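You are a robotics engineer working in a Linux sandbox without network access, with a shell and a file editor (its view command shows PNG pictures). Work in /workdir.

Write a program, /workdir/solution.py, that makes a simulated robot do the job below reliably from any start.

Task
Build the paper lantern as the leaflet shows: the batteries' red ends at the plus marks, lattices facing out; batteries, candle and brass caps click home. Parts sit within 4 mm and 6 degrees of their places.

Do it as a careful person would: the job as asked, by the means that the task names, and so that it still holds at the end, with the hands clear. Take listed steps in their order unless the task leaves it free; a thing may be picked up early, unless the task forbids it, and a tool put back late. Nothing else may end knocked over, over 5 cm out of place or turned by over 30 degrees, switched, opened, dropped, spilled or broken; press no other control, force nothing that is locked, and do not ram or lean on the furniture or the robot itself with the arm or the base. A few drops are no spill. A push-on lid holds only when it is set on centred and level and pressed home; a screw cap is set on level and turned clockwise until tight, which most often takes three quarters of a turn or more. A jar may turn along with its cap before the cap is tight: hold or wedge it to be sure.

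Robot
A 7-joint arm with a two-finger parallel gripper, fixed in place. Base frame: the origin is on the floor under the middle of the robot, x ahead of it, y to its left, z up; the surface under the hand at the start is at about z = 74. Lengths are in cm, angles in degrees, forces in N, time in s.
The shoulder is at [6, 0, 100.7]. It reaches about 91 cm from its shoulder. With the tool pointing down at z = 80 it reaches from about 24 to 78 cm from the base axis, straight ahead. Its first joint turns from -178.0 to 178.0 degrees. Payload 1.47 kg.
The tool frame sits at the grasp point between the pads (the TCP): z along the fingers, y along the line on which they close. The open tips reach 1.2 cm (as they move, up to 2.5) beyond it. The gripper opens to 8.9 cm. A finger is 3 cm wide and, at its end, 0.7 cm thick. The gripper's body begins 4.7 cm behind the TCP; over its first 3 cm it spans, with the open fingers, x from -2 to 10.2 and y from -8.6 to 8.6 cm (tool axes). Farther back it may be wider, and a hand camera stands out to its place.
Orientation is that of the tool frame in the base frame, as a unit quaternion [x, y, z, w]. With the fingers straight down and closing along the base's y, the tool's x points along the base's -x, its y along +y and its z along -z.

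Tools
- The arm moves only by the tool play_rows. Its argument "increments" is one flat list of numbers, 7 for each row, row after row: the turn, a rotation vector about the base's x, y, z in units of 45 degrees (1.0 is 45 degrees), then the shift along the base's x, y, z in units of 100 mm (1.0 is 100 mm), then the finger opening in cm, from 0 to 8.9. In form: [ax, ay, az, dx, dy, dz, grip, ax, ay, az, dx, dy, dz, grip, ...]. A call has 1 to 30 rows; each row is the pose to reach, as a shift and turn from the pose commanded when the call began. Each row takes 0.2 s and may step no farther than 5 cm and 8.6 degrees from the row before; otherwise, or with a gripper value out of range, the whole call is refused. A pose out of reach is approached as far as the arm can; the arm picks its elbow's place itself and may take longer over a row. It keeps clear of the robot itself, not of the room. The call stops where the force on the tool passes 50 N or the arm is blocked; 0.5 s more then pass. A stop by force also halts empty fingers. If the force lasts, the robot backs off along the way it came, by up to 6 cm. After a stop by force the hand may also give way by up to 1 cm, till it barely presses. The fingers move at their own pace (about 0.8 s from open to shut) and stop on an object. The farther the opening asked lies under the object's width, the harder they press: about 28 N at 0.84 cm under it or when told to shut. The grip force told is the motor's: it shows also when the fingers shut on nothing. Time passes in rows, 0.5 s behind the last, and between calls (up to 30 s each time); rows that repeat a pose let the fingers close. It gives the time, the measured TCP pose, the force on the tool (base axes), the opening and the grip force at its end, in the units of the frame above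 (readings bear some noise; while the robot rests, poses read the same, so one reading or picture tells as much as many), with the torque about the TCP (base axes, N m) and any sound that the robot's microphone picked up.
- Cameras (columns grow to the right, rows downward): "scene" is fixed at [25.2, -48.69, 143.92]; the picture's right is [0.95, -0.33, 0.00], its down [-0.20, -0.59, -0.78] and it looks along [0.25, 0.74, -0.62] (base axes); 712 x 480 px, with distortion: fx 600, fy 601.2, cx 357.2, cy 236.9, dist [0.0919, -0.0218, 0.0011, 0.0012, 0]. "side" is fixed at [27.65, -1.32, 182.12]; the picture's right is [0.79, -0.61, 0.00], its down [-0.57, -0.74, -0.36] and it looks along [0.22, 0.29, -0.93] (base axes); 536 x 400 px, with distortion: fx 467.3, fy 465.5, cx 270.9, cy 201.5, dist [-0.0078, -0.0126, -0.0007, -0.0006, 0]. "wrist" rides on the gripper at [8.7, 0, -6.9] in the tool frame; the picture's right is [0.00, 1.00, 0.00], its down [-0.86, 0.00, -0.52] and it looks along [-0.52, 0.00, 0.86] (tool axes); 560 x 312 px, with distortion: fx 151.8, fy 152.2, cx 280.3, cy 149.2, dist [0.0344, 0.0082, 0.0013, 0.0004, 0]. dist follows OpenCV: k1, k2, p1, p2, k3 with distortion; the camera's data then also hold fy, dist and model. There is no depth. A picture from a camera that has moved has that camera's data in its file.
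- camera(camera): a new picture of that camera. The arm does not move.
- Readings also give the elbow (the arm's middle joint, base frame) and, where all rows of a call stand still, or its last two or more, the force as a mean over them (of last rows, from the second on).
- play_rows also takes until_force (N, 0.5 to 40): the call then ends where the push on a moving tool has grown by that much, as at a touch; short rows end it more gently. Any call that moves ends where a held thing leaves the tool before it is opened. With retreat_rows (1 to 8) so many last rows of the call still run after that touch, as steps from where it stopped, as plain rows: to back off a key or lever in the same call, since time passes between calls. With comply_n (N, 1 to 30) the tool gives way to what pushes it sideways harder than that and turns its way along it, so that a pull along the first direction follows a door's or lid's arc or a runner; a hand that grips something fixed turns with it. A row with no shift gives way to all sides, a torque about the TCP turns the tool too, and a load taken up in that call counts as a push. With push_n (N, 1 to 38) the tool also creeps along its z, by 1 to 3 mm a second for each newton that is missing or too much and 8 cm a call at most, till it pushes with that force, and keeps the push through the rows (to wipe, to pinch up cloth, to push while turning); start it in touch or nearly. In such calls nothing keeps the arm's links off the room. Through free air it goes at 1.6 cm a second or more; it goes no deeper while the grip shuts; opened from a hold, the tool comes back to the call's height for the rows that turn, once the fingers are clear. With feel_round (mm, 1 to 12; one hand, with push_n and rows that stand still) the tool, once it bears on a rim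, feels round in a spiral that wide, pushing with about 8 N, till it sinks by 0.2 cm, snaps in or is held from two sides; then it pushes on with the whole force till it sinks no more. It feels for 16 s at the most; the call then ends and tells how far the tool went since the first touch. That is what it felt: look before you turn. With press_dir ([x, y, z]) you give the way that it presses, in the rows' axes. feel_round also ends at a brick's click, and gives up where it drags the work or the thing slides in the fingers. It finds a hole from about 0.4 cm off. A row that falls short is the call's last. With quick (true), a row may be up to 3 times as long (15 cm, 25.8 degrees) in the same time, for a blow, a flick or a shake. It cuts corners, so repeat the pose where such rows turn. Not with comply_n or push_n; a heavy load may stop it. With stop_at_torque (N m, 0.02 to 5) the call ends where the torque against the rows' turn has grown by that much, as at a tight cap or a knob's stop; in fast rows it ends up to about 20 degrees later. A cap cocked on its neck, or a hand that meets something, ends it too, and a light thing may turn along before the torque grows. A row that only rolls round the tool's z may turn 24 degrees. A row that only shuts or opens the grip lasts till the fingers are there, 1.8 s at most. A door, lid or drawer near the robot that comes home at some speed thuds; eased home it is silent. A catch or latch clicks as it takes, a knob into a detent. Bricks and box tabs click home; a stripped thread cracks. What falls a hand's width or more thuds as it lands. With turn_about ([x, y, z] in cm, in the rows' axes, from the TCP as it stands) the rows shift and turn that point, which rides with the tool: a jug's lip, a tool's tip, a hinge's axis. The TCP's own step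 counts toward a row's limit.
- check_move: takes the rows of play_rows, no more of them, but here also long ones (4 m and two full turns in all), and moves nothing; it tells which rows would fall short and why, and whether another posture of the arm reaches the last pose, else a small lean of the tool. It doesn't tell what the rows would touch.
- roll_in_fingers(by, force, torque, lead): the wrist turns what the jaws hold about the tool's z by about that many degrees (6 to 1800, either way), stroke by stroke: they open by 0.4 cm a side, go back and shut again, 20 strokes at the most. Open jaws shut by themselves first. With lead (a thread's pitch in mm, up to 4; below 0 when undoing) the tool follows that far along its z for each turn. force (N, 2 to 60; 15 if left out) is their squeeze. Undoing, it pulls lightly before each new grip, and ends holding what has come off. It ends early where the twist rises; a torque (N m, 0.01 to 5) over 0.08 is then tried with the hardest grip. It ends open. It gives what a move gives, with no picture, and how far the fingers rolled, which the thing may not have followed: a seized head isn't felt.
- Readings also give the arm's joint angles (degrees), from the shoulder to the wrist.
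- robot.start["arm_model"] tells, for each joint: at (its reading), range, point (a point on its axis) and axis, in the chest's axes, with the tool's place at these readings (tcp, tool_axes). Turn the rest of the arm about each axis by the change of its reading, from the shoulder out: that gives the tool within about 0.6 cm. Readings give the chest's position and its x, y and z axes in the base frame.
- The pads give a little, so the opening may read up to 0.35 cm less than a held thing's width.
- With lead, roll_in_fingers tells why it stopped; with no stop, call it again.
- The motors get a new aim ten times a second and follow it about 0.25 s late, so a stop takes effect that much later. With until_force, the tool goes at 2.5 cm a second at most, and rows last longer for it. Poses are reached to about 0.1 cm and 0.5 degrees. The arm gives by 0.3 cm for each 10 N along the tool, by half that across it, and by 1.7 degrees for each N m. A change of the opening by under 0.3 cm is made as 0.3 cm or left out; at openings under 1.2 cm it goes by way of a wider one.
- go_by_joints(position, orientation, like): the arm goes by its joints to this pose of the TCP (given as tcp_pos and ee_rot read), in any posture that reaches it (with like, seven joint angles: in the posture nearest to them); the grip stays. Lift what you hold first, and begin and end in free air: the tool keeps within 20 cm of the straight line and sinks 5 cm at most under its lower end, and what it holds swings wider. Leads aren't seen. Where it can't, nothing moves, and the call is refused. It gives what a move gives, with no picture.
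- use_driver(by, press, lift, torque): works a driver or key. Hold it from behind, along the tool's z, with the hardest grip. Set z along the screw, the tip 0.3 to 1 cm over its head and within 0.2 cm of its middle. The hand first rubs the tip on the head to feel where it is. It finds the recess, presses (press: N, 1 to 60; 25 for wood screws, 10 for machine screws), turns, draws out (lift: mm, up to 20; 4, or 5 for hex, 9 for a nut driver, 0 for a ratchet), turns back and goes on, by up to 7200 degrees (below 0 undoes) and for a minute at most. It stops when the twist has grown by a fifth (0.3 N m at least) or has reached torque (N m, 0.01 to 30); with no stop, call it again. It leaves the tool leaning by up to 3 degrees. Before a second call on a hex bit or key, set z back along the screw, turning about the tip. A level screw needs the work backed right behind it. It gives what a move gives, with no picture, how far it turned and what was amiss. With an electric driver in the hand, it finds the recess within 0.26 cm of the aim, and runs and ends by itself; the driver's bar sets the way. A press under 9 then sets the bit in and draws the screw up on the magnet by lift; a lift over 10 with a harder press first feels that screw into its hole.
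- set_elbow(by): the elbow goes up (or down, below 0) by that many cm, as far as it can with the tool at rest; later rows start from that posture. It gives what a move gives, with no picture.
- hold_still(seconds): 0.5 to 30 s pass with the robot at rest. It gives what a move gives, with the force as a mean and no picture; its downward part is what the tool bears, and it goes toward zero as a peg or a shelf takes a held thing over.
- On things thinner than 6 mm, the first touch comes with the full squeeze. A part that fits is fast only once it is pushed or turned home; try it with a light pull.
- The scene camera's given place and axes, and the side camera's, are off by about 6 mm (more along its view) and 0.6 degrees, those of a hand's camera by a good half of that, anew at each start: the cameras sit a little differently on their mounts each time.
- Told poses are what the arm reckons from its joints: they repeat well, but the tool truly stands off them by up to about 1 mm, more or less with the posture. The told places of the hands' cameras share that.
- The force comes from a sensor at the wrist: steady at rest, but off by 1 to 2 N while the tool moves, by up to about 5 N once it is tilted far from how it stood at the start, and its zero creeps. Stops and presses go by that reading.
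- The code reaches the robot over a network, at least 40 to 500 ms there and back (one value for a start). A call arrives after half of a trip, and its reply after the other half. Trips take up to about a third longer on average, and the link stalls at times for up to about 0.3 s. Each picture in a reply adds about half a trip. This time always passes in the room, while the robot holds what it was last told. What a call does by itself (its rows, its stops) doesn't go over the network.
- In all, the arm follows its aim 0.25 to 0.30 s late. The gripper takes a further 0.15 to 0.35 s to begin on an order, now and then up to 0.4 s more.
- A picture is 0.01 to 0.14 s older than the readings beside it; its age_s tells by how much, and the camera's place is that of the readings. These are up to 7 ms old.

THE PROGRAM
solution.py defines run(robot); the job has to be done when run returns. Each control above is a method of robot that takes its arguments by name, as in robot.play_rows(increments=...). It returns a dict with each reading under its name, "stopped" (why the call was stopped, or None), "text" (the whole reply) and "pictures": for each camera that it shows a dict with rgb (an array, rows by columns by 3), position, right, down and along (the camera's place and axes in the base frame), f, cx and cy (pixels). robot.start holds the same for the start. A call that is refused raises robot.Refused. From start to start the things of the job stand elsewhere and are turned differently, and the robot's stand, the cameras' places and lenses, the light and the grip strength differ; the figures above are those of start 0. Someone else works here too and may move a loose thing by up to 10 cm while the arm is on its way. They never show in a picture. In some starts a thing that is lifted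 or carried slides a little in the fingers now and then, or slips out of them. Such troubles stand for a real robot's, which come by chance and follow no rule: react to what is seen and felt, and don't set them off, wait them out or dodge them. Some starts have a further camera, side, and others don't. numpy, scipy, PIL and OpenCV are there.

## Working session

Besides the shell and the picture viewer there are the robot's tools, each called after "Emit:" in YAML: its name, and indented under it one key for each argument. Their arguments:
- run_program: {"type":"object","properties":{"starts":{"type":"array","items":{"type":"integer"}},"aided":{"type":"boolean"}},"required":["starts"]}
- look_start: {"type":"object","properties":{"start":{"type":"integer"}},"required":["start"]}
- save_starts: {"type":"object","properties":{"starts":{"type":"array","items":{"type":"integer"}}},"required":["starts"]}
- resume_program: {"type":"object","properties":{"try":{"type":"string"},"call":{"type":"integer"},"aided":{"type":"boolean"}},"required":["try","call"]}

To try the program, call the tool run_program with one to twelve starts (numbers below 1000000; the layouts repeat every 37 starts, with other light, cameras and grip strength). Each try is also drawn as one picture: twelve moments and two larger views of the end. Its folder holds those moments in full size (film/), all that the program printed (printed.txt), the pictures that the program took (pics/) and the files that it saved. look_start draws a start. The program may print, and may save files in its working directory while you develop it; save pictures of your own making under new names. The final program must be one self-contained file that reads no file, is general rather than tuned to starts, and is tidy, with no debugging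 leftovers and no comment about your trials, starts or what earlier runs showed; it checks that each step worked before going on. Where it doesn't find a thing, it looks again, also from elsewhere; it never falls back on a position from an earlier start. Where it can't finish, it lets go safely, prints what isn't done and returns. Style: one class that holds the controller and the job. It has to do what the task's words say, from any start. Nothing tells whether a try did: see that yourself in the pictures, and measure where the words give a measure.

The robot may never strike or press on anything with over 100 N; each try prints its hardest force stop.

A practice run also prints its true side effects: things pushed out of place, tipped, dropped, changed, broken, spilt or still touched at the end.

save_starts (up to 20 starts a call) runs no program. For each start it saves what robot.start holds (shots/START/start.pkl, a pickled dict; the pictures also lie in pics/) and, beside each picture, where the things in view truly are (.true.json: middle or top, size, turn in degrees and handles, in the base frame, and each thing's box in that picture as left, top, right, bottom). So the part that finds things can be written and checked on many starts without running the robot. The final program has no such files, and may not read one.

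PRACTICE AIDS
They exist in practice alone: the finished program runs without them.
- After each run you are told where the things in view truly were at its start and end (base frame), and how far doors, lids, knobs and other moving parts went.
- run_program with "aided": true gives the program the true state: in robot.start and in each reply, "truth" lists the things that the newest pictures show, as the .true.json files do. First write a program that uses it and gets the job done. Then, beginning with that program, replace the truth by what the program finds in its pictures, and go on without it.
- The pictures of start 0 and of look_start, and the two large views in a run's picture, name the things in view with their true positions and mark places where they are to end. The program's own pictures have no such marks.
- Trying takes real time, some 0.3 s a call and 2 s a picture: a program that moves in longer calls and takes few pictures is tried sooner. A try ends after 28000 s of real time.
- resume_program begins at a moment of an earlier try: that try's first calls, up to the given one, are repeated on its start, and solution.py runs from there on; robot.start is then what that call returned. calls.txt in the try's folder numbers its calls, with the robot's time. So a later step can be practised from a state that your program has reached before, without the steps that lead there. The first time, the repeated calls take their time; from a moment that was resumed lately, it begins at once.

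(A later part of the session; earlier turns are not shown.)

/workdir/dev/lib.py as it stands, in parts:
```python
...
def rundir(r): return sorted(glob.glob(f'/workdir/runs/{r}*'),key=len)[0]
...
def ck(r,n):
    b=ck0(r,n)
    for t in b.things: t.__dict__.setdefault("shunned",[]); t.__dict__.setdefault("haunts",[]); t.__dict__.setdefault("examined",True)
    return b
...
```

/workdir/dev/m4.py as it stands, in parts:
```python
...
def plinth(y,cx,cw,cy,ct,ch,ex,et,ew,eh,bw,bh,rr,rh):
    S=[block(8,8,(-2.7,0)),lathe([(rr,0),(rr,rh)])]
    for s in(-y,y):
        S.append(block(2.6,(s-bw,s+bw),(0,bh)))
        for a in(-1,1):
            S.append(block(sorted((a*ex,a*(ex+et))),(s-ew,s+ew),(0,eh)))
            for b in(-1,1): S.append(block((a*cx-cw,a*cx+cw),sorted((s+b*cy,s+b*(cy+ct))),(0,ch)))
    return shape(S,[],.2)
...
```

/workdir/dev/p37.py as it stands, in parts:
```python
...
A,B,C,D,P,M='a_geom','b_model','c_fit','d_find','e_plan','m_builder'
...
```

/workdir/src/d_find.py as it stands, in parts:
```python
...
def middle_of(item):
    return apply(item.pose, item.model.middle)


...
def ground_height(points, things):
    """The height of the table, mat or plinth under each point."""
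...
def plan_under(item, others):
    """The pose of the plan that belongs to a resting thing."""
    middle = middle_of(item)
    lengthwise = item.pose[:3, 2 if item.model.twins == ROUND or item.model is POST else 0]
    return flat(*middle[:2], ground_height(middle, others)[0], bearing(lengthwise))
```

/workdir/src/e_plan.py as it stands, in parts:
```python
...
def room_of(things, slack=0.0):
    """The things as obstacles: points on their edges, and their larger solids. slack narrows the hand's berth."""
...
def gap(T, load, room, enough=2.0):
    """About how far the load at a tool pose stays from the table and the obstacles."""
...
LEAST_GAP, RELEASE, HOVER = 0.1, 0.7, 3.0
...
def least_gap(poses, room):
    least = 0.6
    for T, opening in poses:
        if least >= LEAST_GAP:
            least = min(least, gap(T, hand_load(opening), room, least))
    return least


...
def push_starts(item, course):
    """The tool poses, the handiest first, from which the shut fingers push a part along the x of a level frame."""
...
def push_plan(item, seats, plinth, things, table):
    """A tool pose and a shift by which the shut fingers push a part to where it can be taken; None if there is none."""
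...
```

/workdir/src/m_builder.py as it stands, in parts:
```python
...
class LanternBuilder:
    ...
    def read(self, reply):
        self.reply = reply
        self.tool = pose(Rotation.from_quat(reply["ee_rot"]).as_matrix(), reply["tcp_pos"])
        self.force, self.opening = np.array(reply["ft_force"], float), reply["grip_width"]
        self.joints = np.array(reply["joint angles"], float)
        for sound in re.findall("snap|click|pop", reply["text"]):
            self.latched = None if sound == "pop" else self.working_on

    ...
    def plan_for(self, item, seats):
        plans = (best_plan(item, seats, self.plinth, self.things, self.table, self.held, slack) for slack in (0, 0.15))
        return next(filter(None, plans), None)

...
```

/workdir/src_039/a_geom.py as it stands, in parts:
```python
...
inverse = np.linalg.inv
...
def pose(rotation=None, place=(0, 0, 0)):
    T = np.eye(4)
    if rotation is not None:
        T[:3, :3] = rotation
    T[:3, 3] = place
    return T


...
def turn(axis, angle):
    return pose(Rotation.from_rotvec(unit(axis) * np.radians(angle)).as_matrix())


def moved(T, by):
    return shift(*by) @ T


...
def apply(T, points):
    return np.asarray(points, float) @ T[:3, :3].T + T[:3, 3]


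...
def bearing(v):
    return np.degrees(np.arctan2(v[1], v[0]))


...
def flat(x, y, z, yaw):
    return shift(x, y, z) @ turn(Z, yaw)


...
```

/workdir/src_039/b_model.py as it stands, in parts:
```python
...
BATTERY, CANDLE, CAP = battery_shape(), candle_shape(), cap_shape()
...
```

```bash
cd /workdir && cat dev/t69.py && sed -n 1,140p src/e_plan.py
```

```text
"push plans: recorded dead ends, and caps/batteries strewn along the plinth"
exec(open('/workdir/dev/t16.py').read())
import re
def show(tag,b,item,seats):
    t0=time.time(); p=push_plan(item,seats,b.plinth,b.things,b.table)
    print(tag,item.model.name,middle_of(item),'NONE' if p is None else f'by{p[1]} tilt{tilt_of(p[0]):.0f}',f'{time.time()-t0:.0f}s',flush=True); return p
if sys.argv[1]=='real':
  for run in ('038_start41','038_start54','033_start91','024_start23'):
    L=open(rundir(run)+'/log.txt').read().split('\n'); l=[x for x in L if 'TROUBLE there is no way to take' in x][2]; n=int(l.split()[0]); b=ck(run,n); name=l.split()[-1]
    seats=[s for s in next(ss for nn,ss in b.steps if any(s.part is None for s in ss)) if s.part is None]
    for item in [t for t in b.things if t.model.name==name and t.failures and t.carrier is None]:
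        if best_plan(item,seats,b.plinth,b.things,b.table): print(run,'has a plan'); continue
        show(run,b,item,seats)
else:
  rng=np.random.default_rng(int(sys.argv[1]))
  for run in sorted(glob.glob('/workdir/runs/036_*'))[int(sys.argv[1])%2::2]:
    run=run.split('/')[-1]; n=int([x for x in open(rundir(run)+'/log.txt') if '--- brass caps' in x][0].split()[0]); b=ck(run,n); seats=b.steps[7][1]
    item=next(t for t in b.things if t.model is CAP)
    for k in range(3):
        d=rng.uniform(.9,2.5); P=apply(b.plinth.pose@turn(Z,90*rng.integers(4)),(8+d,rng.uniform(-8,8),0)); item.pose=flat(*P[:2],ground_height(P,b.things)[0],rng.uniform(0,360))@CAP.lies[1]
        if b.plan_for(item,seats): print(run,f'd{d:.1f} has a plan')
        else: show(run+f' d{d:.1f}',b,item,seats)


# ---------------------------------------------------------------- reach and room

SHOULDER = np.array([6, 0, 100.7])
UPPER_ARM, FOREARM, WRIST_OFFSET, WRIST_RADIUS, HAND_LENGTH = 29.8, 35.1, 7.6, 7.0, 24.7


def dot(a, b):
    return (a * b).sum(-1)


def reach_to(points):
    """How far points are from the arm's axis."""
    return np.linalg.norm((points - SHOULDER)[..., :2], axis=-1)


def tilt_of(T):
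    """How far the fingers are from pointing straight down."""
    return np.degrees(np.arccos(np.clip(-T[..., 2, 2], -1, 1)))


def wrist_of(T):
    """Where the forearm ends, counted from the shoulder."""
    along = T[..., :3, 2]
    out = T[..., :3, 3] - HAND_LENGTH * along - SHOULDER
    return out - WRIST_OFFSET * unit(out - dot(out, along)[..., None] * along)


def strain(T):
    """How awkward tool poses are for the arm with its elbow up and its wrist bent down; infinite if it can't."""
    along, wrist = T[..., :3, 2], wrist_of(T)
    span, level = np.linalg.norm(wrist, axis=-1), np.hypot(wrist[..., 0], wrist[..., 1])
    bend = np.arccos(np.clip((FOREARM ** 2 + span ** 2 - UPPER_ARM ** 2) / (2 * FOREARM * span), -1, 1))
    dip = (np.arctan2(-wrist[..., 2], level) + bend + np.radians(12.75))[..., None]
    radial = unit(wrist * (1, 1, 0))
    forearm = np.cos(dip) * radial - np.sin(dip) * Z
    hinge = unit(np.cross(forearm, along))
    twist, flex, roll = (np.degrees(np.arccos(np.clip(dot(a, b), -1, 1)))
                         for a, b in ((hinge, np.cross(Z, radial)), (forearm, along), (-hinge, T[..., :3, 1])))
    cost = roll / 250 + ramp(roll, 120, 160) + ramp(span, 60, 64) + ramp(flex, 30, 14) + 1.5 * ramp(twist, 45, 85)
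    possible = (span < 64) & (level > 14) & (flex > 14) & (flex < 160) & (twist < 85) & (roll < 160)
    return np.where(possible, cost, np.inf)


def lean_cost(tilt):
    """The price of working with the fingers that far from upright."""
    return np.where(tilt < 62, tilt / 30 + 2 * ramp(tilt, 42, 62), np.inf)


def to_polar(T):
    """Azimuth, radius and height about the arm's axis, the fingers' swing (two numbers) and their twist."""
    offset = T[:3, 3] - SHOULDER
    local = turn(Z, -bearing(offset)) @ T
    swing = unit(np.cross(-Z, local[:3, 2])) * tilt_of(T)
    upright = nudge(np.r_[0, 0, 0, -swing]) @ local
    return np.r_[bearing(offset), np.hypot(*offset[:2]), T[2, 3], swing[:2], bearing(upright[:3, 0])]


def from_polar(p):
    swung = nudge(np.r_[p[1], 0, p[2], p[3], p[4], 0]) @ hand_pose((0, 0, 0), p[5])
    return shift(*SHOULDER[:2]) @ turn(Z, p[0]) @ swung


def polar_leg(a, b, step=4.0, turn_step=7.5):
    """The poses after a, up to b, on the way round the arm's axis."""
    d = b - a
    length = np.linalg.norm([np.radians(d[0]) * max(a[1], b[1]), d[1], d[2]])
    angle = np.hypot(abs(d[0] + d[5]) + abs(d[0]) * tilt_of(from_polar(b)) / 60, np.hypot(d[3], d[4]))
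    count = int(max(length / step, angle / turn_step)) + 1
    return [from_polar(a + d * k / count) for k in range(1, count + 1)]


def straight_leg(A, B, step, turn_step=7.5):
    length, angle = apart(A, B)
    count = int(max(length / step, angle / turn_step)) + 1
    return [blend(A, B, k / count) for k in range(1, count + 1)]


def raised(p, height):
    """A polar pose taken up to a height and drawn in as far as the arm's reach asks."""
    q = np.r_[p[:2], max(p[2], height), p[3:]]
    for inward in np.arange(0, 30, 1.5):
        trial = q - (0, inward, 0, 0, 0, 0)
        if np.isfinite(strain(from_polar(trial * (1, 1, 1, 1, 1, 0)))):
            return trial
    return q


def room_of(things, slack=0.0):
    """The things as obstacles: points on their edges, and their larger solids. slack narrows the hand's berth."""
    points, bodies = [np.zeros((1, 3))], []
    for item in things:
        for body in getattr(item.model, "room", item.model.solids):
            points.append(apply(item.pose, body.skin))
            if body.radius > 1.4:
                bodies.append(placed(item.pose, body))
    return SimpleNamespace(points=np.vstack(points), bodies=bodies, slack=slack)


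def hand_load(opening, model=None, grip=None):
    """What moves with the tool, as solids, their place on the tool and the extra berth that they need."""
    solids = hand_solids(opening)
    load = [(solids[:4], np.eye(4), 0.0), (solids[4:] + HAND_CAMERA, np.eye(4), 0.4)]
    return load + ([(model.solids, grip, 0.0)] if model is not None else [])


def gap(T, load, room, enough=2.0):
    """About how far the load at a tool pose stays from the table and the obstacles."""
    least = enough
    if tilt_of(T) > 25:
        least = min(least, np.linalg.norm(room.points - SHOULDER - wrist_of(T), axis=1).min() - WRIST_RADIUS)
    for solids, place, berth in load:
        frame, berth = T @ place, berth - room.slack
        skin = apply(frame, np.vstack([body.skin for body in solids]))
        low, high = skin.min(0) - least - berth, skin.max(0) + least + berth
        least = min(least, skin[:, 2].min() - TABLE - berth)
        points = apply(inverse(frame), room.points[((room.points > low) & (room.points < high)).all(1)])
        for body in solids if len(points) else ():
            near = points[dot(points - body.middle, points - body.middle) < (body.radius + least + berth) ** 2]
            if len(near):
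                least = min(least, -depth_in(body, near).max() - berth)
        for body in room.bodies:
            if (body.middle > low - body.radius).all() and (body.middle < high + body.radius).all():
                least = min(least, -depth_in(body, skin).max() - berth)
        if least < 0:
            break
    return least


def route(start, goal, load, room):
    """Rows between two polar poses, over whatever stands between them; None if there is no way."""
    ends = np.array([gap(from_polar(p), load, room) - 0.1 for p in (start, goal)])
    for berth, at_ends in ((1.2, np.minimum(ends, 1.0)), (0.6, np.minimum(ends, 0.1))):
        for height in np.r_[0, np.arange(min(start[2], goal[2]) + 3, 122, 3)]:
            vias = [start, raised(start, height), raised(goal, height), goal]
            legs = [(a, b, need) for a, b, need in zip(vias, vias[1:], (at_ends[0], berth, at_ends[1]))
                    if np.abs(a - b).max() > 1e-3]
            if all(gap(T, load, room) >= need for a, b, need in legs for T in polar_leg(a, b, 2.0)):
                return [T for a, b, _ in legs for T in polar_leg(a, b) + [from_polar(b)]] or [from_polar(goal)]
```

```bash
cd /workdir && sed -n 140,470p src/e_plan.py
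```

```text
                return [T for a, b, _ in legs for T in polar_leg(a, b) + [from_polar(b)]] or [from_polar(goal)]
    return None


# Heading and pitch of the hand, and how far to the side the camera looks.
OUTLOOKS = spots(range(-135, 136, 15), (-15, 0, 15, 30, 45, 60), (0, -25, 25))
OUTLOOK_TURNS = np.array([hand_pose((0, 0, 0), heading, pitch) for heading, pitch, _ in OUTLOOKS])
OUTLOOK_SIGHTS = np.array([SIGHT * np.cos(a) + Y * np.sin(a) for a in np.radians(OUTLOOKS[:, 2])])


def vantage(point, distance, current, load, things, twist=None, earlier=()):
    """A tool pose from which the camera has a good look at a point, from another side than the earlier views."""
    room = room_of(things)
    screens = [(item.model.solids, item.pose) for item in things
               if np.linalg.norm(middle_of(item) - point) > 2 and item.model.radius > 4]
    turns = turn(Z, bearing(point - SHOULDER)) @ OUTLOOK_TURNS
    sights = np.einsum("nij,nj->ni", turns[:, :3, :3], OUTLOOK_SIGHTS)
    costs = np.abs(OUTLOOKS[:, 1]) / 50 + np.abs(OUTLOOKS[:, 2]) / 150 + ramp(sights[:, 2], -0.75, -0.5)
    if twist is None:
        costs += np.arccos(np.clip((np.einsum("nij,ij->n", turns[:, :3, :3], current[:3, :3]) - 1) / 2, -1, 1)) / 2.5
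    else:
        costs += np.abs(OUTLOOKS[:, 0] - twist) / 30
    for view in earlier:
        alike = sights @ unit(point - view.told[:3, 3])
        costs += 2.5 * ramp(alike, 0.74, 0.97) + 3 * ramp(alike, 0.97, 0.995)
    extras = np.array([0, 3, 7, 12, 18])
    poses = np.repeat(turns[:, None], len(extras), 1)
    eyes = point - (distance + extras)[:, None] * sights[:, None]
    poses[..., :3, 3] = eyes - (turns[:, :3, :3] @ CAMERA_PLACE)[:, None]
    costs, poses, best = (costs[:, None] + extras / 6 + strain(poses)).ravel(), poses.reshape(-1, 4, 4), (np.inf, None)
    for k in np.argsort(costs)[:600]:
        if costs[k] < best[0] and gap(poses[k], load, room) > 1.5:
            hidden = hidden_from(apply(poses[k], CAMERA_PLACE), point + spots([-1, 1], [-1, 1], [0.5]), screens).mean()
            best = min(best, (costs[k] + 3 * hidden, poses[k]), key=lambda choice: choice[0])
    return best[1]


# ---------------------------------------------------------------- grasps

# The least clearance, how much the fingers open to let go, and the height at which a part waits over its place.
LEAST_GAP, RELEASE, HOVER = 0.1, 0.7, 3.0
# Where on the pads a part may be held: aside from their middle, and short of the best depth.
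PAD_PLACES = np.array([(aside, short) for aside in (0, -0.6, 0.6, -1.1, 1.1, -1.9, 1.9, -3, 3)
                       for short in (0, 0.15, 0.35, 0.6, 0.8, 1.4)])


def hand_axes(item, manner):
    """The turns of the tool, in a thing's frame, in which it may be taken in this manner."""
    up = item.pose[2, :3]
    standing = manner.axes is None and abs(up[2]) > 0.85
    if manner.axes is None:
        first = 0 if standing else bearing(np.cross(up, Z))
        slants = {manner.slant, -manner.slant}
        axes = [(turn(Z, first + angle) @ turn(Y, slant))[:3, 0]
                for slant in slants for angle in range(0, 360, 45 if slant else 15)]
    else:
        axes = [side * axis for axis in manner.axes for side in (1, -1)]
    for axis in axes:
        start = unit(up - (up @ axis) * axis) if manner.slant or abs(axis[2]) > 0.9 else unit(Z - axis[2] * axis)
        for pitch in np.arange(0, 360, 7.5 if abs(up @ axis) < 0.72 else 360):
            along = -turn(axis, pitch)[:3, :3] @ start
            if up @ along < (-0.8 if standing else -0.42) and abs(up @ axis) < 0.72:
                yield np.c_[np.cross(axis, along), axis, along]


def has_fallen(item):
    return item.model in PANELS and item.pose[2, 2] < 0.95


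def scoops(item):
    """Grasps, with their manners, that take a fallen panel by an edge or a corner, the fingers slanted to it."""
    face, up = spots(np.arange(-5.45, 5.5, 10.9 / 44), [0], np.arange(0, 11.9, 11.8 / 48)), item.pose[2, :3]
    for pitch, aside, lap in spots(range(-60, 61, 15), np.arange(-6, 6.1), (0.9, 1.4, 2, 2.8)):
        frame = shift(z=5.9) @ turn(Y, pitch + 180) @ shift(aside)
        strip = apply(inverse(frame), face)
        strip = strip[np.abs(strip[:, 0]) < 1.5]
        if len(strip):
            frame = frame @ shift(z=strip[:, 2].min() + lap / 2)
            contacts = face[(np.abs(apply(inverse(frame), face)) < (1.5, 1, lap / 2)).all(1)]
            for slant in range(0, 41, 8) if len(contacts) > 25 else ():
                T = frame @ turn(X, slant * np.sign(up @ frame[:3, 1]))
                width, cost = 1.1 + lap * np.sin(np.radians(slant)), 1 + slant / 15 + 100 / len(contacts)
                manner = way([Y], width, frame[:3, 3], 0, contacts, 0, cost, thinnest=0.6)
                T = T @ shift(0, 0.25 * np.sign(up @ T[:3, 1]), lap / 2 - tip_reach(width))
                fingers = np.vstack([body.corners for body in hand_solids(width)[:2]])
                if up @ T[:3, 2] < -0.47 and apply(item.pose @ T, fingers)[:, 2].min() > TABLE + 0.35:
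                    yield from ((T @ turn(Z, roll), manner) for roll in (0, 180))


def distrust(item, tools):
    """The price of tool poses like those at which the thing has given trouble."""
    distances = [np.linalg.norm((tools - T)[..., :3, :] * (8, 8, 8, 1), axis=(-2, -1)) for T in item.shunned]
    return sum(3 * ramp(distance, 6, 2) for distance in distances)


def placing_cost(item, tools, rise):
    """The price of letting a thing go at these tool poses and rising from there."""
    return np.maximum(strain(tools), strain(moved(tools, rise * Z))) + distrust(item, tools)


def pick_options(item, held=None):
    """The grasps that the arm can reach: tool poses in the thing's frame, their manners and their costs."""
    if held:
        return inverse(held.grip)[None], [held.manner], np.zeros(1)
    floor = max(TABLE, apply(item.pose, item.model.corners)[:, 2].min() - 0.4)
    grasps, manners, costs = [], [], []
    for manner in WAYS[item.model.name]:
        tip = tip_reach(manner.width)
        fingers = np.vstack([body.corners for body in hand_solids(manner.width)[:2]])
        aside, short = PAD_PLACES[PAD_PLACES[:, 1] < manner.depth + 0.25].T
        on_pad = np.c_[aside, 0 * aside, tip - manner.depth + short]
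        for R in hand_axes(item, manner):
            contacts = ((manner.contacts - manner.anchor) @ R)[None] + on_pad[:, None]
            behind = tip - contacts[..., 2]
            touching = ((np.abs(contacts[..., 0]) < 1.36) & (behind > 0.17) & (behind < 3)).sum(1)
            places = manner.anchor - on_pad @ R.T
            lowest = apply(item.pose, places)[:, 2] + (fingers @ (item.pose[2, :3] @ R)).min()
            for k in np.flatnonzero((touching >= manner.least) & (lowest > floor + LEAST_GAP)):
                grasps.append(pose(R, places[k]))
                manners.append(manner)
                costs.append(manner.cost + 0.45 * abs(aside[k]) + 1.5 * short[k] + manner.least / touching[k])
    for grasp, manner in scoops(item) if has_fallen(item) else ():
        grasps.append(grasp)
        manners.append(manner)
        costs.append(manner.cost)
    grasps = np.array(grasps).reshape(-1, 4, 4)
    tools = item.pose @ grasps
    strains = [strain(T) for T in (tools, tools @ shift(z=-6), moved(tools, (lift_of(item) + 1.5) * Z))]
    costs = costs + lean_cost(tilt_of(tools)) + np.max(strains, axis=0) + distrust(item, tools)
    keep = np.flatnonzero(np.isfinite(costs))
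    return grasps[keep], [manners[k] for k in keep], costs[keep]


def lift_of(item):
    return 7 if has_fallen(item) else LIFT.get(item.model.name, 2.2)


def standoff(item, tool):
    """The pose from which the open fingers go straight to a grasp."""
    top = apply(inverse(tool) @ item.pose, item.model.corners)[:, 2].min()
    return tool @ shift(z=-np.clip(3.7 - top, 3, 7))


def straightened(grip, manner):
    """How a part lies in the tool's frame once the pads have closed on it."""
    if manner.slant:
        return grip
    closing = grip[1, :3]
    axes = [unit(closing * (1, 1, 0))] if manner.axes is None else [s * axis for axis in manner.axes for s in (1, -1)]
    axis = grip[:3, :3] @ max(axes, key=lambda other: other @ closing)
    anchor = apply(grip, manner.anchor)
    return shift(anchor[0], 0, anchor[2]) @ turn(np.cross(axis, Y), angle_between(axis, Y)) @ shift(*-anchor) @ grip


def least_gap(poses, room):
    least = 0.6
    for T, opening in poses:
        if least >= LEAST_GAP:
            least = min(least, gap(T, hand_load(opening), room, least))
    return least


def pick_gap(item, tool, width, room):
    """The room that the hand has for a pick, and how far it should open."""
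    closed = least_gap([(tool, width), (moved(tool, lift_of(item) * Z), width)], room)
    if closed < LEAST_GAP or gap(tool, [(HAND_BODY + HAND_CAMERA, np.eye(4), 0)], room_of([item])) < LEAST_GAP:
        return 0, width
    before = standoff(item, tool)
    for opening in (width + 1.8, width + 1.2, width + 0.7):
        least = min(closed, least_gap([(blend(tool, before, share), opening) for share in (0, 0.4, 1)], room))
        if least >= min(closed, 0.3) - 0.03:
            break
    return least, opening


def place_gap(tool, width, rise, room):
    leaving = [(moved(tool, share * rise * Z), width + RELEASE) for share in (0, 0.5, 1)]
    return least_gap([(tool, width)] + leaving, room)


def cheapest(item, grasps, manners, totals, placing, room, held):
    """Goes through a table of costs (grasp by goal) and yields the plans that have room, the best first.

    placing(g, k) gives the rest of a plan, or None. A tight pick costs more with each failure.
    """
    picks, waiting = {}, []
    order = np.argsort(totals, axis=None)[:np.isfinite(totals).sum()]
    for g, k in zip(*np.unravel_index(order[:20000], totals.shape)):
        while waiting and waiting[0].cost <= totals[g, k] + 0.15:
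            yield waiting.pop(0)
        if g not in picks:
            picks[g] = (1, None) if held else pick_gap(item, item.pose @ grasps[g], manners[g].width, room)
        plan = placing(g, k) if picks[g][0] >= LEAST_GAP else None
        if plan is not None:
            plan.grasp, plan.manner, plan.opening = grasps[g], manners[g], picks[g][1]
            tight = np.maximum(0, 0.25 - np.array([picks[g][0], plan.gap]))
            plan.cost = totals[g, k] + tight @ (3 * max(1, item.failures) ** 2, 3)
            waiting = sorted(waiting + [plan], key=lambda other: other.cost)
    yield from waiting


def seat_plans(item, seats, plinth, room, held=None):
    """Plans that take a thing straight to one of the seats; posts fill the far seats first."""
    grasps, manners, costs = pick_options(item, held)
    exact = [k for k in np.argsort(costs) if not manners[k].cost][:2000]
    grasps, manners, costs = grasps[exact], [manners[k] for k in exact], costs[exact]
    goals = [(seat, seat.pose @ turn(Z, k * 360 / item.model.twins)) for seat in seats for k in range(item.model.twins)]
    places = np.array([plinth.pose @ T for _, T in goals])[None] @ grasps[:, None]
    rise, gaps = seats[0].entry + HOVER, {}
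    totals, upright = np.full(places.shape[:2], np.inf), tilt_of(places) < 55
    tools = places[upright]
    totals[upright] = 2 * lean_cost(tilt_of(tools)) + placing_cost(item, tools, rise)
    reach = np.array([reach_to(apply(plinth.pose, T[:3, 3])) for _, T in goals])
    totals += 0.15 * (reach.max() - reach) * (item.model is POST)

    def placing(g, k):
        key = tuple(np.round(places[g, k, :3].ravel(), 2))
        if key not in gaps:
            gaps[key] = place_gap(places[g, k], manners[g].width, rise, room) if len(gaps) < 1500 else 0
        if gaps[key] >= LEAST_GAP:
            return SimpleNamespace(place=places[g, k], rise=rise, gap=gaps[key], seat=goals[k][0], goal=goals[k][1])

    return cheapest(item, grasps, manners, totals + costs[:, None], placing, room, held)


def free_spots(item, things, table):
    """Level places on the table or a mat with room round them for the thing, the handiest first."""
    others = [other for other in things if other is not item]
    points = np.vstack([apply(other.pose, body.skin) for other in others
                        for body in getattr(other.model, "room", other.model.solids)])
    tree, tall = cKDTree(points[:, :2]), cKDTree(points[points[:, 2] > 80, :2])
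    grid = spots(np.arange(0, 75, 2), np.arange(-60, 75, 2), [0])
    grid[:, 2] = ground_height(grid, [other for other in others if is_mat(other)])
    radius = reach_to(grid)
    inland = np.array([cv2.pointPolygonTest(table, tuple(p), True) - 1 for p in grid[:, :2]])
    clear = np.minimum(tree.query(grid[:, :2])[0], inland) * (inland > item.model.radius)
    for other in others:
        for body in getattr(other.model, "room", other.model.solids[:0 if is_mat(other) else None]):
            clear[depth_in(body, apply(inverse(other.pose), grid + 0.5 * Z)) > 0] = -1
    cost = (np.abs(radius - 45) / 10 - np.minimum(clear - item.model.radius, 4) / 2
            - np.minimum(tall.query(grid[:, :2])[0], 16) / 8 - np.minimum(inland, 15) / 10
            + np.linalg.norm(grid - middle_of(item), axis=1) / 25)
    usable = (clear > min(item.model.radius, 3) + 0.8) & (radius > 30) & (radius < 66)
    chosen = []
    for k in np.argsort(cost):
        if usable[k] and all(np.linalg.norm(grid[k] - spot) > 5 for spot in chosen):
            chosen.append(grid[k])
    return np.array(chosen[:10]).reshape(-1, 3)


def spot_plans(item, up, places, room, held=None):
    """Plans that set a thing down at one of the places, with this axis of it up.

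    Without an axis it is laid on its side, its top away from the robot.
    """
    grasps, manners, costs = pick_options(item, held)
    model, on_side = item.model, up is None
    holds = np.reshape([inverse(straightened(inverse(grasp), manner)) if model in PANELS else grasp
                        for grasp, manner in zip(grasps, manners)], (-1, 4, 4))
    ups = unit(-holds[:, :3, 2] * (1, 1, 0)) if on_side else np.tile(up, (len(holds), 1))
    tilts = np.degrees(np.arccos(np.clip(-dot(ups, holds[:, :3, 2]), -1, 1)))
    most = RIGHTS_ITSELF.get(model.name, 0) if on_side or not up[0] else 0
    leans = np.minimum(np.array([0, 0.5, 1]) * most, tilts[:, None])
    totals = costs[:, None] + 1.2 * lean_cost(tilts[:, None] - leans) + leans / 30
    stands = np.array([flat(*place, heading) for place in places for heading in range(0, 360, 30)]).reshape(-1, 4, 4)
    dislike, outward = np.arange(len(stands)) // 12 * 0.15, unit((stands[:, :3, 3] - SHOULDER) * (1, 1, 0))
    dislike += 1.5 * on_side * ramp(reach_to(stands[:, :3, 3]), 52, 66)
    taken = cKDTree(room.points[:, :2])

    def placing(g, k):
        u = holds[g, :3, :3].T @ ups[g]
        hinge = unit(np.cross(u, -Z) + 1e-6 * Y)
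        tool = hand_pose((0, 0, 0), 0) @ turn(hinge, tilts[g] - leans[g, k])
        part = tool @ inverse(holds[g])
        tool = moved(tool, -np.r_[apply(part, model.middle)[:2], apply(part, model.corners)[:, 2].min()])
        short = LEAST_GAP - gap(moved(tool, TABLE * Z), hand_load(manners[g].width + RELEASE), room_of([]))
        if short > (0.7 if held else 0):
            return None
        tool = moved(tool, (short + 0.02) * (short > 0) * Z)
        lie = tool @ turn(hinge, leans[g, k]) @ inverse(holds[g])
        lies = stands @ moved(lie, -np.r_[apply(lie, model.middle)[:2], apply(lie, model.corners)[:, 2].min()])
        cost = placing_cost(item, stands @ tool, HOVER) + dislike
        cost -= dot(lies[:, :3, 2], outward) * (on_side and model is not BATTERY)
        free = (s for s in np.argsort(cost)[:np.isfinite(cost).sum()]
                if taken.query(apply(lies[s], model.points[::4])[:, :2])[0].min() > 0.8)
        for s in itertools.islice(free, 20):
            left = place_gap(stands[s] @ tool, manners[g].width, HOVER, room)
            if left >= LEAST_GAP:
                dislike[s] += 1
                dislike[s // 12 * 12:][:12] += 0.8
                return SimpleNamespace(place=stands[s] @ tool, rise=HOVER, gap=left, seat=None, goal=lies[s])

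    return cheapest(item, grasps, manners, totals, placing, room, held)


def best_plan(item, seats, plinth, things, table, held=None, slack=0.0):
    """The best plan for a part: straight to a seat, or else to a place where it can be taken better.

    Without seats, any free place will do. A fallen post is first stood up, to show which way its grooves face.
    """
    model, room = item.model, room_of([other for other in things if other is not item], slack)
    fallen = model is POST and (held.origin if held else item.pose)[2, 2] < 0.9
    direct = next(seat_plans(item, seats, plinth, room, held), None) if seats and not fallen else None
    racked = model is POST and item.carrier is not None and bool(seats)
    if direct is not None and (racked or direct.cost < 6 + 3 * item.moves):
        return direct
    places = free_spots(item, things, table)

    def outlook(plan, up):
        """What it will cost to go on from where a plan leaves the part."""
        there, wanted, halfway = thing(model, plan.goal), seats[0].pose[2, :3], up is None or bool(up[0])
        after = next(seat_plans(there, seats, plinth, room), None) if up is not None or model is not POST else None
        if after or model is BATTERY:
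            return after.cost if after else 30
        onward = [wanted] if halfway else [X, -X] if up @ wanted < 0 else []
        after = next((plan for axis in onward for plan in spot_plans(there, axis, places, room)), None)
        return 16 - 8 * halfway + after.cost if after else 30 + halfway

    choices = [(direct.cost, direct)] if direct else []
    for up in RESTS.get(model.name, [Z]):
        laid_down = up is None and model is not BATTERY
        for plan in itertools.islice(spot_plans(item, up, places, room, held), 12 if seats else 1):
            ahead = outlook(plan, up) if seats else 0
            if ahead < 30 or item.moves < 5 and not racked:
                choices.append((1 + 0.3 * plan.cost + ahead + 3 * item.moves * laid_down, plan))
            if ahead < 4 + 11 * laid_down:
                break
        if choices and min(cost for cost, _ in choices) < 7:
            break
    return min(choices, key=lambda choice: choice[0])[1] if choices else None
```

```bash
cd /workdir && cat > dev/t70.py <<'EOF'
"why no push plan"
exec(open('/workdir/dev/t16.py').read())
def why(b,item,seats):
    model, others = item.model, [o for o in b.things if o is not item]
    room, whole_room = room_of(others), room_of(b.things)
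    leeway=lambda by: gap(moved(item.pose, by + 0.3 * Z), [(model.solids, np.eye(4), 0)], room, 0.1)
    inland=lambda course: cv2.pointPolygonTest(b.table, tuple(apply(course, 15 * X)[:2]), True)
    print('   local',apply(inverse(b.plinth.pose),middle_of(item)).round(1),'plinth',b.plinth.pose[:3,3].round(1),'leeway0',round(leeway(0*X),2))
    for yaw in range(0,360,15):
        course=plan_under(item, others) @ turn(Z, yaw)
        shifts=np.arange(0,7.1,.5)[:,None]*course[:3,0]
        lw=min(map(leeway,shifts))
        if lw<=leeway(shifts[0])-.1: continue
        st=push_starts(item,course)
        g0=[least_gap([(T,0)],room) for T in st]
        ok=[T for T,g in zip(st,g0) if g>LEAST_GAP and least_gap([(moved(T,by),0) for by in shifts[::2]],room)>LEAST_GAP]
        print('   dir',round(bearing(inverse(b.plinth.pose)[:3,:3]@course[:3,0])),'inl',round(inland(course)),'starts',len(st),'free0',sum(g>LEAST_GAP for g in g0),'path',len(ok))
rng=np.random.default_rng(int(sys.argv[1]))
for run in sorted(glob.glob('/workdir/runs/036_*'))[int(sys.argv[1])%2::2]:
    run=run.split('/')[-1]; n=int([x for x in open(rundir(run)+'/log.txt') if '--- brass caps' in x][0].split()[0]); b=ck(run,n); seats=b.steps[7][1]
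    item=next(t for t in b.things if t.model is CAP)
    for k in range(3):
        d=rng.uniform(.9,2.5); P=apply(b.plinth.pose@turn(Z,90*rng.integers(4)),(8+d,rng.uniform(-8,8),0)); item.pose=flat(*P[:2],ground_height(P,b.things)[0],rng.uniform(0,360))@CAP.lies[1]
        if b.plan_for(item,seats): continue
        p=push_plan(item,seats,b.plinth,b.things,b.table)
        print(run,f'd{d:.1f}',middle_of(item).round(1),'NONE' if p is None else 'push',flush=True)
        if p is None: why(b,item,seats)
EOF
(timeout 550 python dev/t70.py 0 > /tmp/o0.txt 2>&1 &) ; timeout 550 python dev/t70.py 1 > /tmp/o1.txt 2>&1; sleep 5; cat /tmp/o0.txt /tmp/o1.txt | cut -c1-110
```

```text
036_start100 d1.9 [52.3  0.3 74.8] NONE
   local [-9.9  7.4 -2. ] plinth [60.3 -9.1 76.8] leeway0 0.1
   dir 169 inl -1 starts 547 free0 0 path 0
   dir -176 inl -3 starts 544 free0 0 path 0
   dir -161 inl -3 starts 550 free0 0 path 0
   dir -146 inl -2 starts 536 free0 0 path 0
   dir -131 inl 0 starts 546 free0 0 path 0
   dir -116 inl 3 starts 537 free0 0 path 0
   dir -101 inl 6 starts 538 free0 0 path 0
   dir -86 inl 10 starts 531 free0 0 path 0
036_start100 d2.2 [56.1  2.3 74.8] NONE
   local [-6.6 10.2 -2. ] plinth [60.3 -9.1 76.8] leeway0 -2.44
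   dir -54 inl 22 starts 540 free0 0 path 0
   dir -39 inl 25 starts 550 free0 0 path 0
   dir -24 inl 28 starts 535 free0 0 path 0
   dir -9 inl 30 starts 550 free0 0 path 0
   dir 6 inl 31 starts 539 free0 1 path 0
   dir 21 inl 31 starts 538 free0 0 path 0
   dir 36 inl 30 starts 546 free0 0 path 0
   dir 51 inl 28 starts 543 free0 0 path 0
   dir 66 inl 25 starts 543 free0 0 path 0
   dir 81 inl 22 starts 546 free0 0 path 0
   dir 96 inl 18 starts 556 free0 0 path 0
   dir 111 inl 14 starts 543 free0 0 path 0
   dir 126 inl 10 starts 553 free0 0 path 0
036_start100 d2.1 [ 48.9 -13.6  74.8] push
036_start102 d0.9 [59.2 26.7 74.8] push
036_start102 d2.1 [51.  39.8 74.8] push
036_start102 d1.4 [42.6 35.6 74.8] push
036_start104 d1.1 [34.  46.6 74.8] NONE
   local [ 9.1  2.4 -2. ] plinth [43.5 46.7 76.8] leeway0 -0.06
   dir 11 inl 8 starts 532 free0 0 path 0
036_start104 d1.5 [54.7 52.1 74.8] NONE
   local [-9.6 -8.  -2. ] plinth [43.5 46.7 76.8] leeway0 -3.31
   dir 52 inl 23 starts 219 free0 4 path 0
   dir 67 inl 23 starts 216 free0 14 path 0
   dir 82 inl 24 starts 220 free0 4 path 0
   dir 97 inl 26 starts 213 free0 5 path 5
   dir 112 inl 29 starts 225 free0 1 path 0
036_start104 d2.0 [43.  57.2 74.8] NONE
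   local [  3.1 -10.   -2. ] plinth [43.5 46.7 76.8] leeway0 -4.09
   dir 19 inl 21 starts 284 free0 2 path 0
   dir 34 inl 19 starts 296 free0 0 path 0
   dir 49 inl 18 starts 281 free0 3 path 0
   dir 64 inl 18 starts 283 free0 0 path 0
   dir -101 inl 10 starts 395 free0 0 path 0
   dir -86 inl 11 starts 384 free0 0 path 0
   dir -71 inl 12 starts 393 free0 0 path 0
   dir -56 inl 13 starts 366 free0 0 path 0
   dir -41 inl 15 starts 356 free0 0 path 0
036_start94 d1.1 [54.4  1.2 74.8] NONE
   local [-9.1 -3.5 -2. ] plinth [46.5 -4.5 76.8] leeway0 0.1
   dir 99 inl 35 starts 538 free0 0 path 0
   dir 114 inl 38 starts 542 free0 0 path 0
   dir 129 inl 37 starts 534 free0 0 path 0
   dir 144 inl 37 starts 534 free0 0 path 0
   dir 159 inl 36 starts 526 free0 0 path 0
   dir 174 inl 35 starts 524 free0 0 path 0
   dir -171 inl 35 starts 534 free0 0 path 0
   dir -156 inl 36 starts 533 free0 0 path 0
036_start94 d1.4 [ 55.  -12.1  74.8] push
036_start94 d1.5 [ 50.  -13.4  74.8] push
036_start96 d1.9 [64.6  5.2 74.8] push
036_start96 d1.3 [55.4 -0.6 74.8] push
036_start98 d1.0 [31.7 50.3 74.8] NONE
   local [-2.7 -9.  -2. ] plinth [34.8 41.5 76.8] leeway0 -0.05
   dir -162 inl 21 starts 538 free0 0 path 0
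   dir -147 inl 20 starts 542 free0 0 path 0
   dir -132 inl 19 starts 535 free0 0 path 0
   dir -117 inl 20 starts 533 free0 0 path 0
   dir -102 inl 21 starts 528 free0 0 path 0
   dir -87 inl 23 starts 508 free0 0 path 0
   dir -72 inl 25 starts 508 free0 0 path 0
   dir -57 inl 21 starts 502 free0 0 path 0
   dir -42 inl 18 starts 490 free0 0 path 0
   dir -27 inl 15 starts 476 free0 0 path 0
   dir -12 inl 14 starts 471 free0 0 path 0
   dir -177 inl 23 starts 538 free0 10 path 6
036_start98 d1.6 [32.7 51.8 74.8] push
036_start98 d1.5 [33.1 52.1 74.8] push
036_start101 d1.7 [35.3  5.7 74.8] push
036_start101 d1.4 [35.8  1.3 74.8] NONE
   local [-1.2 -9.4 -2. ] plinth [45.3  0.5 76.8] leeway0 0.03
   dir -170 inl 12 starts 486 free0 0 path 0
   dir -155 inl 8 starts 498 free0 0 path 0
   dir -140 inl 5 starts 491 free0 0 path 0
   dir -125 inl 2 starts 500 free0 0 path 0
   dir -110 inl 1 starts 490 free0 0 path 0
   dir -95 inl 0 starts 502 free0 0 path 0
   dir -80 inl 1 starts 494 free0 0 path 0
   dir -65 inl 2 starts 504 free0 0 path 0
   dir -50 inl 4 starts 500 free0 0 path 0
   dir -35 inl 7 starts 501 free0 0 path 0
   dir -20 inl 11 starts 504 free0 0 path 0
   dir -5 inl 15 starts 492 free0 0 path 0
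036_start103 d1.8 [51.7 10.3 74.8] NONE
   local [-9.7  2.7 -2. ] plinth [49.3  0.5 76.8] leeway0 -1.32
   dir 147 inl 34 starts 528 free0 0 path 0
   dir 162 inl 31 starts 535 free0 0 path 0
   dir 177 inl 27 starts 529 free0 0 path 0
036_start103 d1.4 [43.8 -9.1 74.8] NONE
   local [ 9.4 -5.9 -2. ] plinth [49.3  0.5 76.8] leeway0 -0.34
036_start103 d1.2 [58.7 -3.  74.8] NONE
   local [ 3.9  9.2 -2. ] plinth [49.3  0.5 76.8] leeway0 -4.67
   dir -2 inl 34 starts 553 free0 30 path 11
   dir 178 inl 34 starts 544 free0 18 path 9
   dir -167 inl 30 starts 540 free0 69 path 0
   dir -152 inl 26 starts 530 free0 124 path 0
   dir -137 inl 23 starts 522 free0 160 path 0
   dir -122 inl 21 starts 512 free0 178 path 0
   dir -107 inl 19 starts 515 free0 182 path 0
   dir -92 inl 19 starts 520 free0 156 path 0
   dir -77 inl 19 starts 515 free0 175 path 0
   dir -62 inl 21 starts 525 free0 143 path 0
   dir -47 inl 23 starts 499 free0 136 path 0
   dir -32 inl 26 starts 536 free0 122 path 0
   dir -17 inl 30 starts 516 free0 75 path 0
036_start93 d1.3 [49.1 34.4 74.8] push
036_start93 d2.1 [44.3 29.2 74.8] push
036_start93 d1.2 [43.5 29.6 74.8] push
036_start95 d1.9 [39.7 26.3 74.8] NONE
   local [ 4.4 -9.9 -2. ] plinth [42.1 36.9 76.8] leeway0 0.1
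   dir -178 inl 8 starts 517 free0 28 path 9
036_start95 d2.4 [47.8 45.6 74.8] NONE
   local [-0.5 10.3 -2. ] plinth [42.1 36.9 76.8] leeway0 -3.23
   dir -158 inl 22 starts 401 free0 37 path 0
   dir -38 inl 23 starts 405 free0 55 path 0
   dir -23 inl 26 starts 425 free0 54 path 0
   dir -8 inl 30 starts 432 free0 25 path 0
   dir -173 inl 26 starts 426 free0 25 path 2
036_start95 d1.0 [50.7 33.4 74.8] NONE
   local [ 9.   2.2 -2. ] plinth [42.1 36.9 76.8] leeway0 -4.46
   dir -17 inl 22 starts 523 free0 0 path 0
   dir -2 inl 25 starts 511 free0 0 path 0
   dir 13 inl 29 starts 536 free0 0 path 0
   dir 28 inl 30 starts 512 free0 0 path 0
   dir 163 inl 26 starts 520 free0 44 path 0
036_start97 d1.8 [49.  38.7 74.8] push
036_start97 d1.7 [42.9 17.9 74.8] push
036_start99 d2.2 [53.8 23.5 74.8] push
036_start99 d2.3 [56.5 34.1 74.8] push
036_start99 d1.3 [55.  37.8 74.8] push
```

```bash
cd /workdir && sed -n 505,548p src/m_builder.py; sed -n 805,885p src/m_builder.py; cat build.py | head -60
```

```text
        panel = flat(*panel[:2, 3], stand[2, 3], bearing(panel[:3, 0]))
        upright = panel @ shift(z=held.manner.anchor[2]) @ turn(X if held.grip[0, 0] > 0 else Y, 180)
        self.set_fingers(held.manner.width + RELEASE)
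        self.play(straight_leg(self.aim, upright, 0.4, 3), until_force=6)
        self.set_fingers(held.manner.width - 0.9)
        panel = inverse(self.tool) @ panel
        self.rise(HOVER, 0.8)
        self.check_hold()
        view, spread = self.snap(), (0.3, 0.01, 0.03, 0.2, 0.2, 0.3)
        result = max((fit(held.item.model, view.tool @ panel @ shift(x), [view], spread, (), (4, 3, 2, 1.5, 1.5))
                      for x in np.arange(-1.5, 1.6, 0.25)), key=lambda other: other.score)
        self.note("squared", judged(result, [view], ()), vec(inverse(view.tool @ panel) @ result.pose))  #DEV
        held.grip = held.taken = straightened(inverse(view.tool) @ result.pose, held.manner)
        held.origin, held.width, held.shaky = stand, self.opening, False

    def set_aside(self, plan):
        """Puts the held thing on a free place; a panel, which can't stand alone, is only taken anew there."""
        item, corners = self.held.item, self.held.item.model.corners

        def place():
            T = plan.goal @ inverse(self.held.grip)
            if np.ptp(apply(plan.goal, corners)[:, 2]) < 13:
                T = pose(plan.place[:3, :3], (plan.place @ inverse(self.held.grip @ plan.grasp))[:3, 3])
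            ground, lowest = (apply(at, corners)[:, 2].min() for at in (plan.goal, T @ self.held.grip))
            return moved(T, (ground - lowest) * Z)

        self.travel(moved(place(), HOVER * Z))
        self.measure_hold(self.snap())
        self.touch_down(place())
        item.moves, item.examined, item.haunts = item.moves + 1, False, [(plan.goal, None)]
        if item.model in PANELS:
            return self.square_up(plan.goal)
        self.let_go(HOVER + 2)
        item.pose = plan.goal

    def push(self, item, start, by):
        """Pushes a part gently along the ground with the shut fingers."""
        item.shunned.append(start)
        self.travel(start @ shift(z=-6), 0)
        if self.line(start, 0.25, until_force=4):
            self.line(moved(start, by), 0.2, until_force=8)
            item.pose, item.examined = moved(item.pose, (self.tool - start)[:3, 3] * (1, 1, 0)), False
        self.line(self.aim @ shift(z=-6), 0.6, until_force=8)

                raise
            if taken:
                item.failures = 0
                scooped = item.model in PANELS and plan.manner.cost
                return self.deliver(scooped and self.plan_for(item, []) or plan, seats)

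    def make_room(self, item, seats):
        """Sets aside a neighbour that keeps the hand from a part, or else pushes the part to where it can be taken."""
        for other in self.neighbours(item) if seats and item.failures < 3 else ():
            if best_plan(item, seats, self.plinth, self.others(other), self.table):
                self.note("MAKING ROOM", None, item.model.name, other.model.name)  #DEV
                return self.fetch(other, [])
        lying = item.carrier is None and np.ptp(apply(item.pose, item.model.corners)[:, 2]) < 7
        plan = push_plan(item, seats, self.plinth, self.things, self.table) if lying and seats else None
        if plan is None:
            raise RuntimeError(f"there is no way to take a {item.model.name}")
        self.note("PUSHING", None, item.model.name, middle_of(item), plan[1], round(float(tilt_of(plan[0]))))  #DEV
        self.push(item, *plan)

    def build(self):
        if self.plinth is None:  #DEV
            self.survey()  #DEDENT
        for name, seats in self.steps:
            for _ in range(5 * len(seats) + 6):
                free = [seat for seat in seats if seat.part is None]
                if free:
                    self.checkpoint(name)  #DEV
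                    item = self.choose(free)
                    try:
                        self.fetch(item, free)
                    except RuntimeError:
                        self.note("TROUBLE", None, __import__("sys").exc_info()[1])  #DEV
                        if self.held or item.failures > 7:
                            raise
            if any(seat.part is None for seat in seats):
                raise RuntimeError(f"the {name} are not all in place")

    def withdraw(self):
        """Takes the hand up and away, empty."""
        if self.held:
            self.let_go(2)
        self.follow_route(raised(self.place_about_axis(), 110))

    def run(self):
        for task in (self.build, self.put_back, self.withdraw):
            try:
                task()
            except (RuntimeError, self.robot.Refused) as trouble:
                print("Stopped:", trouble)
        missing = [name for name, seats in self.steps if any(seat.part is None for seat in seats)]
        print("Not done: " + ", ".join(missing) if missing else "The lantern is built.")


def run(robot):
    LanternBuilder(robot).run()
"usage: build.py final | build.py [stop=NAME] [resume=RUN:CALL]"
import sys,glob
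src=''.join(open(f).read() for f in sorted(glob.glob('/workdir/src/*.py')))
if sys.argv[1:]==['final']:
    out=[]
    for l in src.split('\n'):
        if l.endswith('#DEV'): continue
        if l.endswith('#DEDENT'): l=l[4:-len('  #DEDENT')]
        out.append(l)
    src='\n'.join(out)
else:
    c=dict(a.split('=') for a in sys.argv[1:])
    if 'resume' in c: r,n=c['resume'].split(':'); c['resume']=(r,int(n))
    src+=f'\nCONFIG={c!r}\n'+open('/workdir/dev/hook.py').read()
compile(src,'solution.py','exec'); open('/workdir/solution.py','w').write(src); print(len(src.split('\n')),'lines')
```

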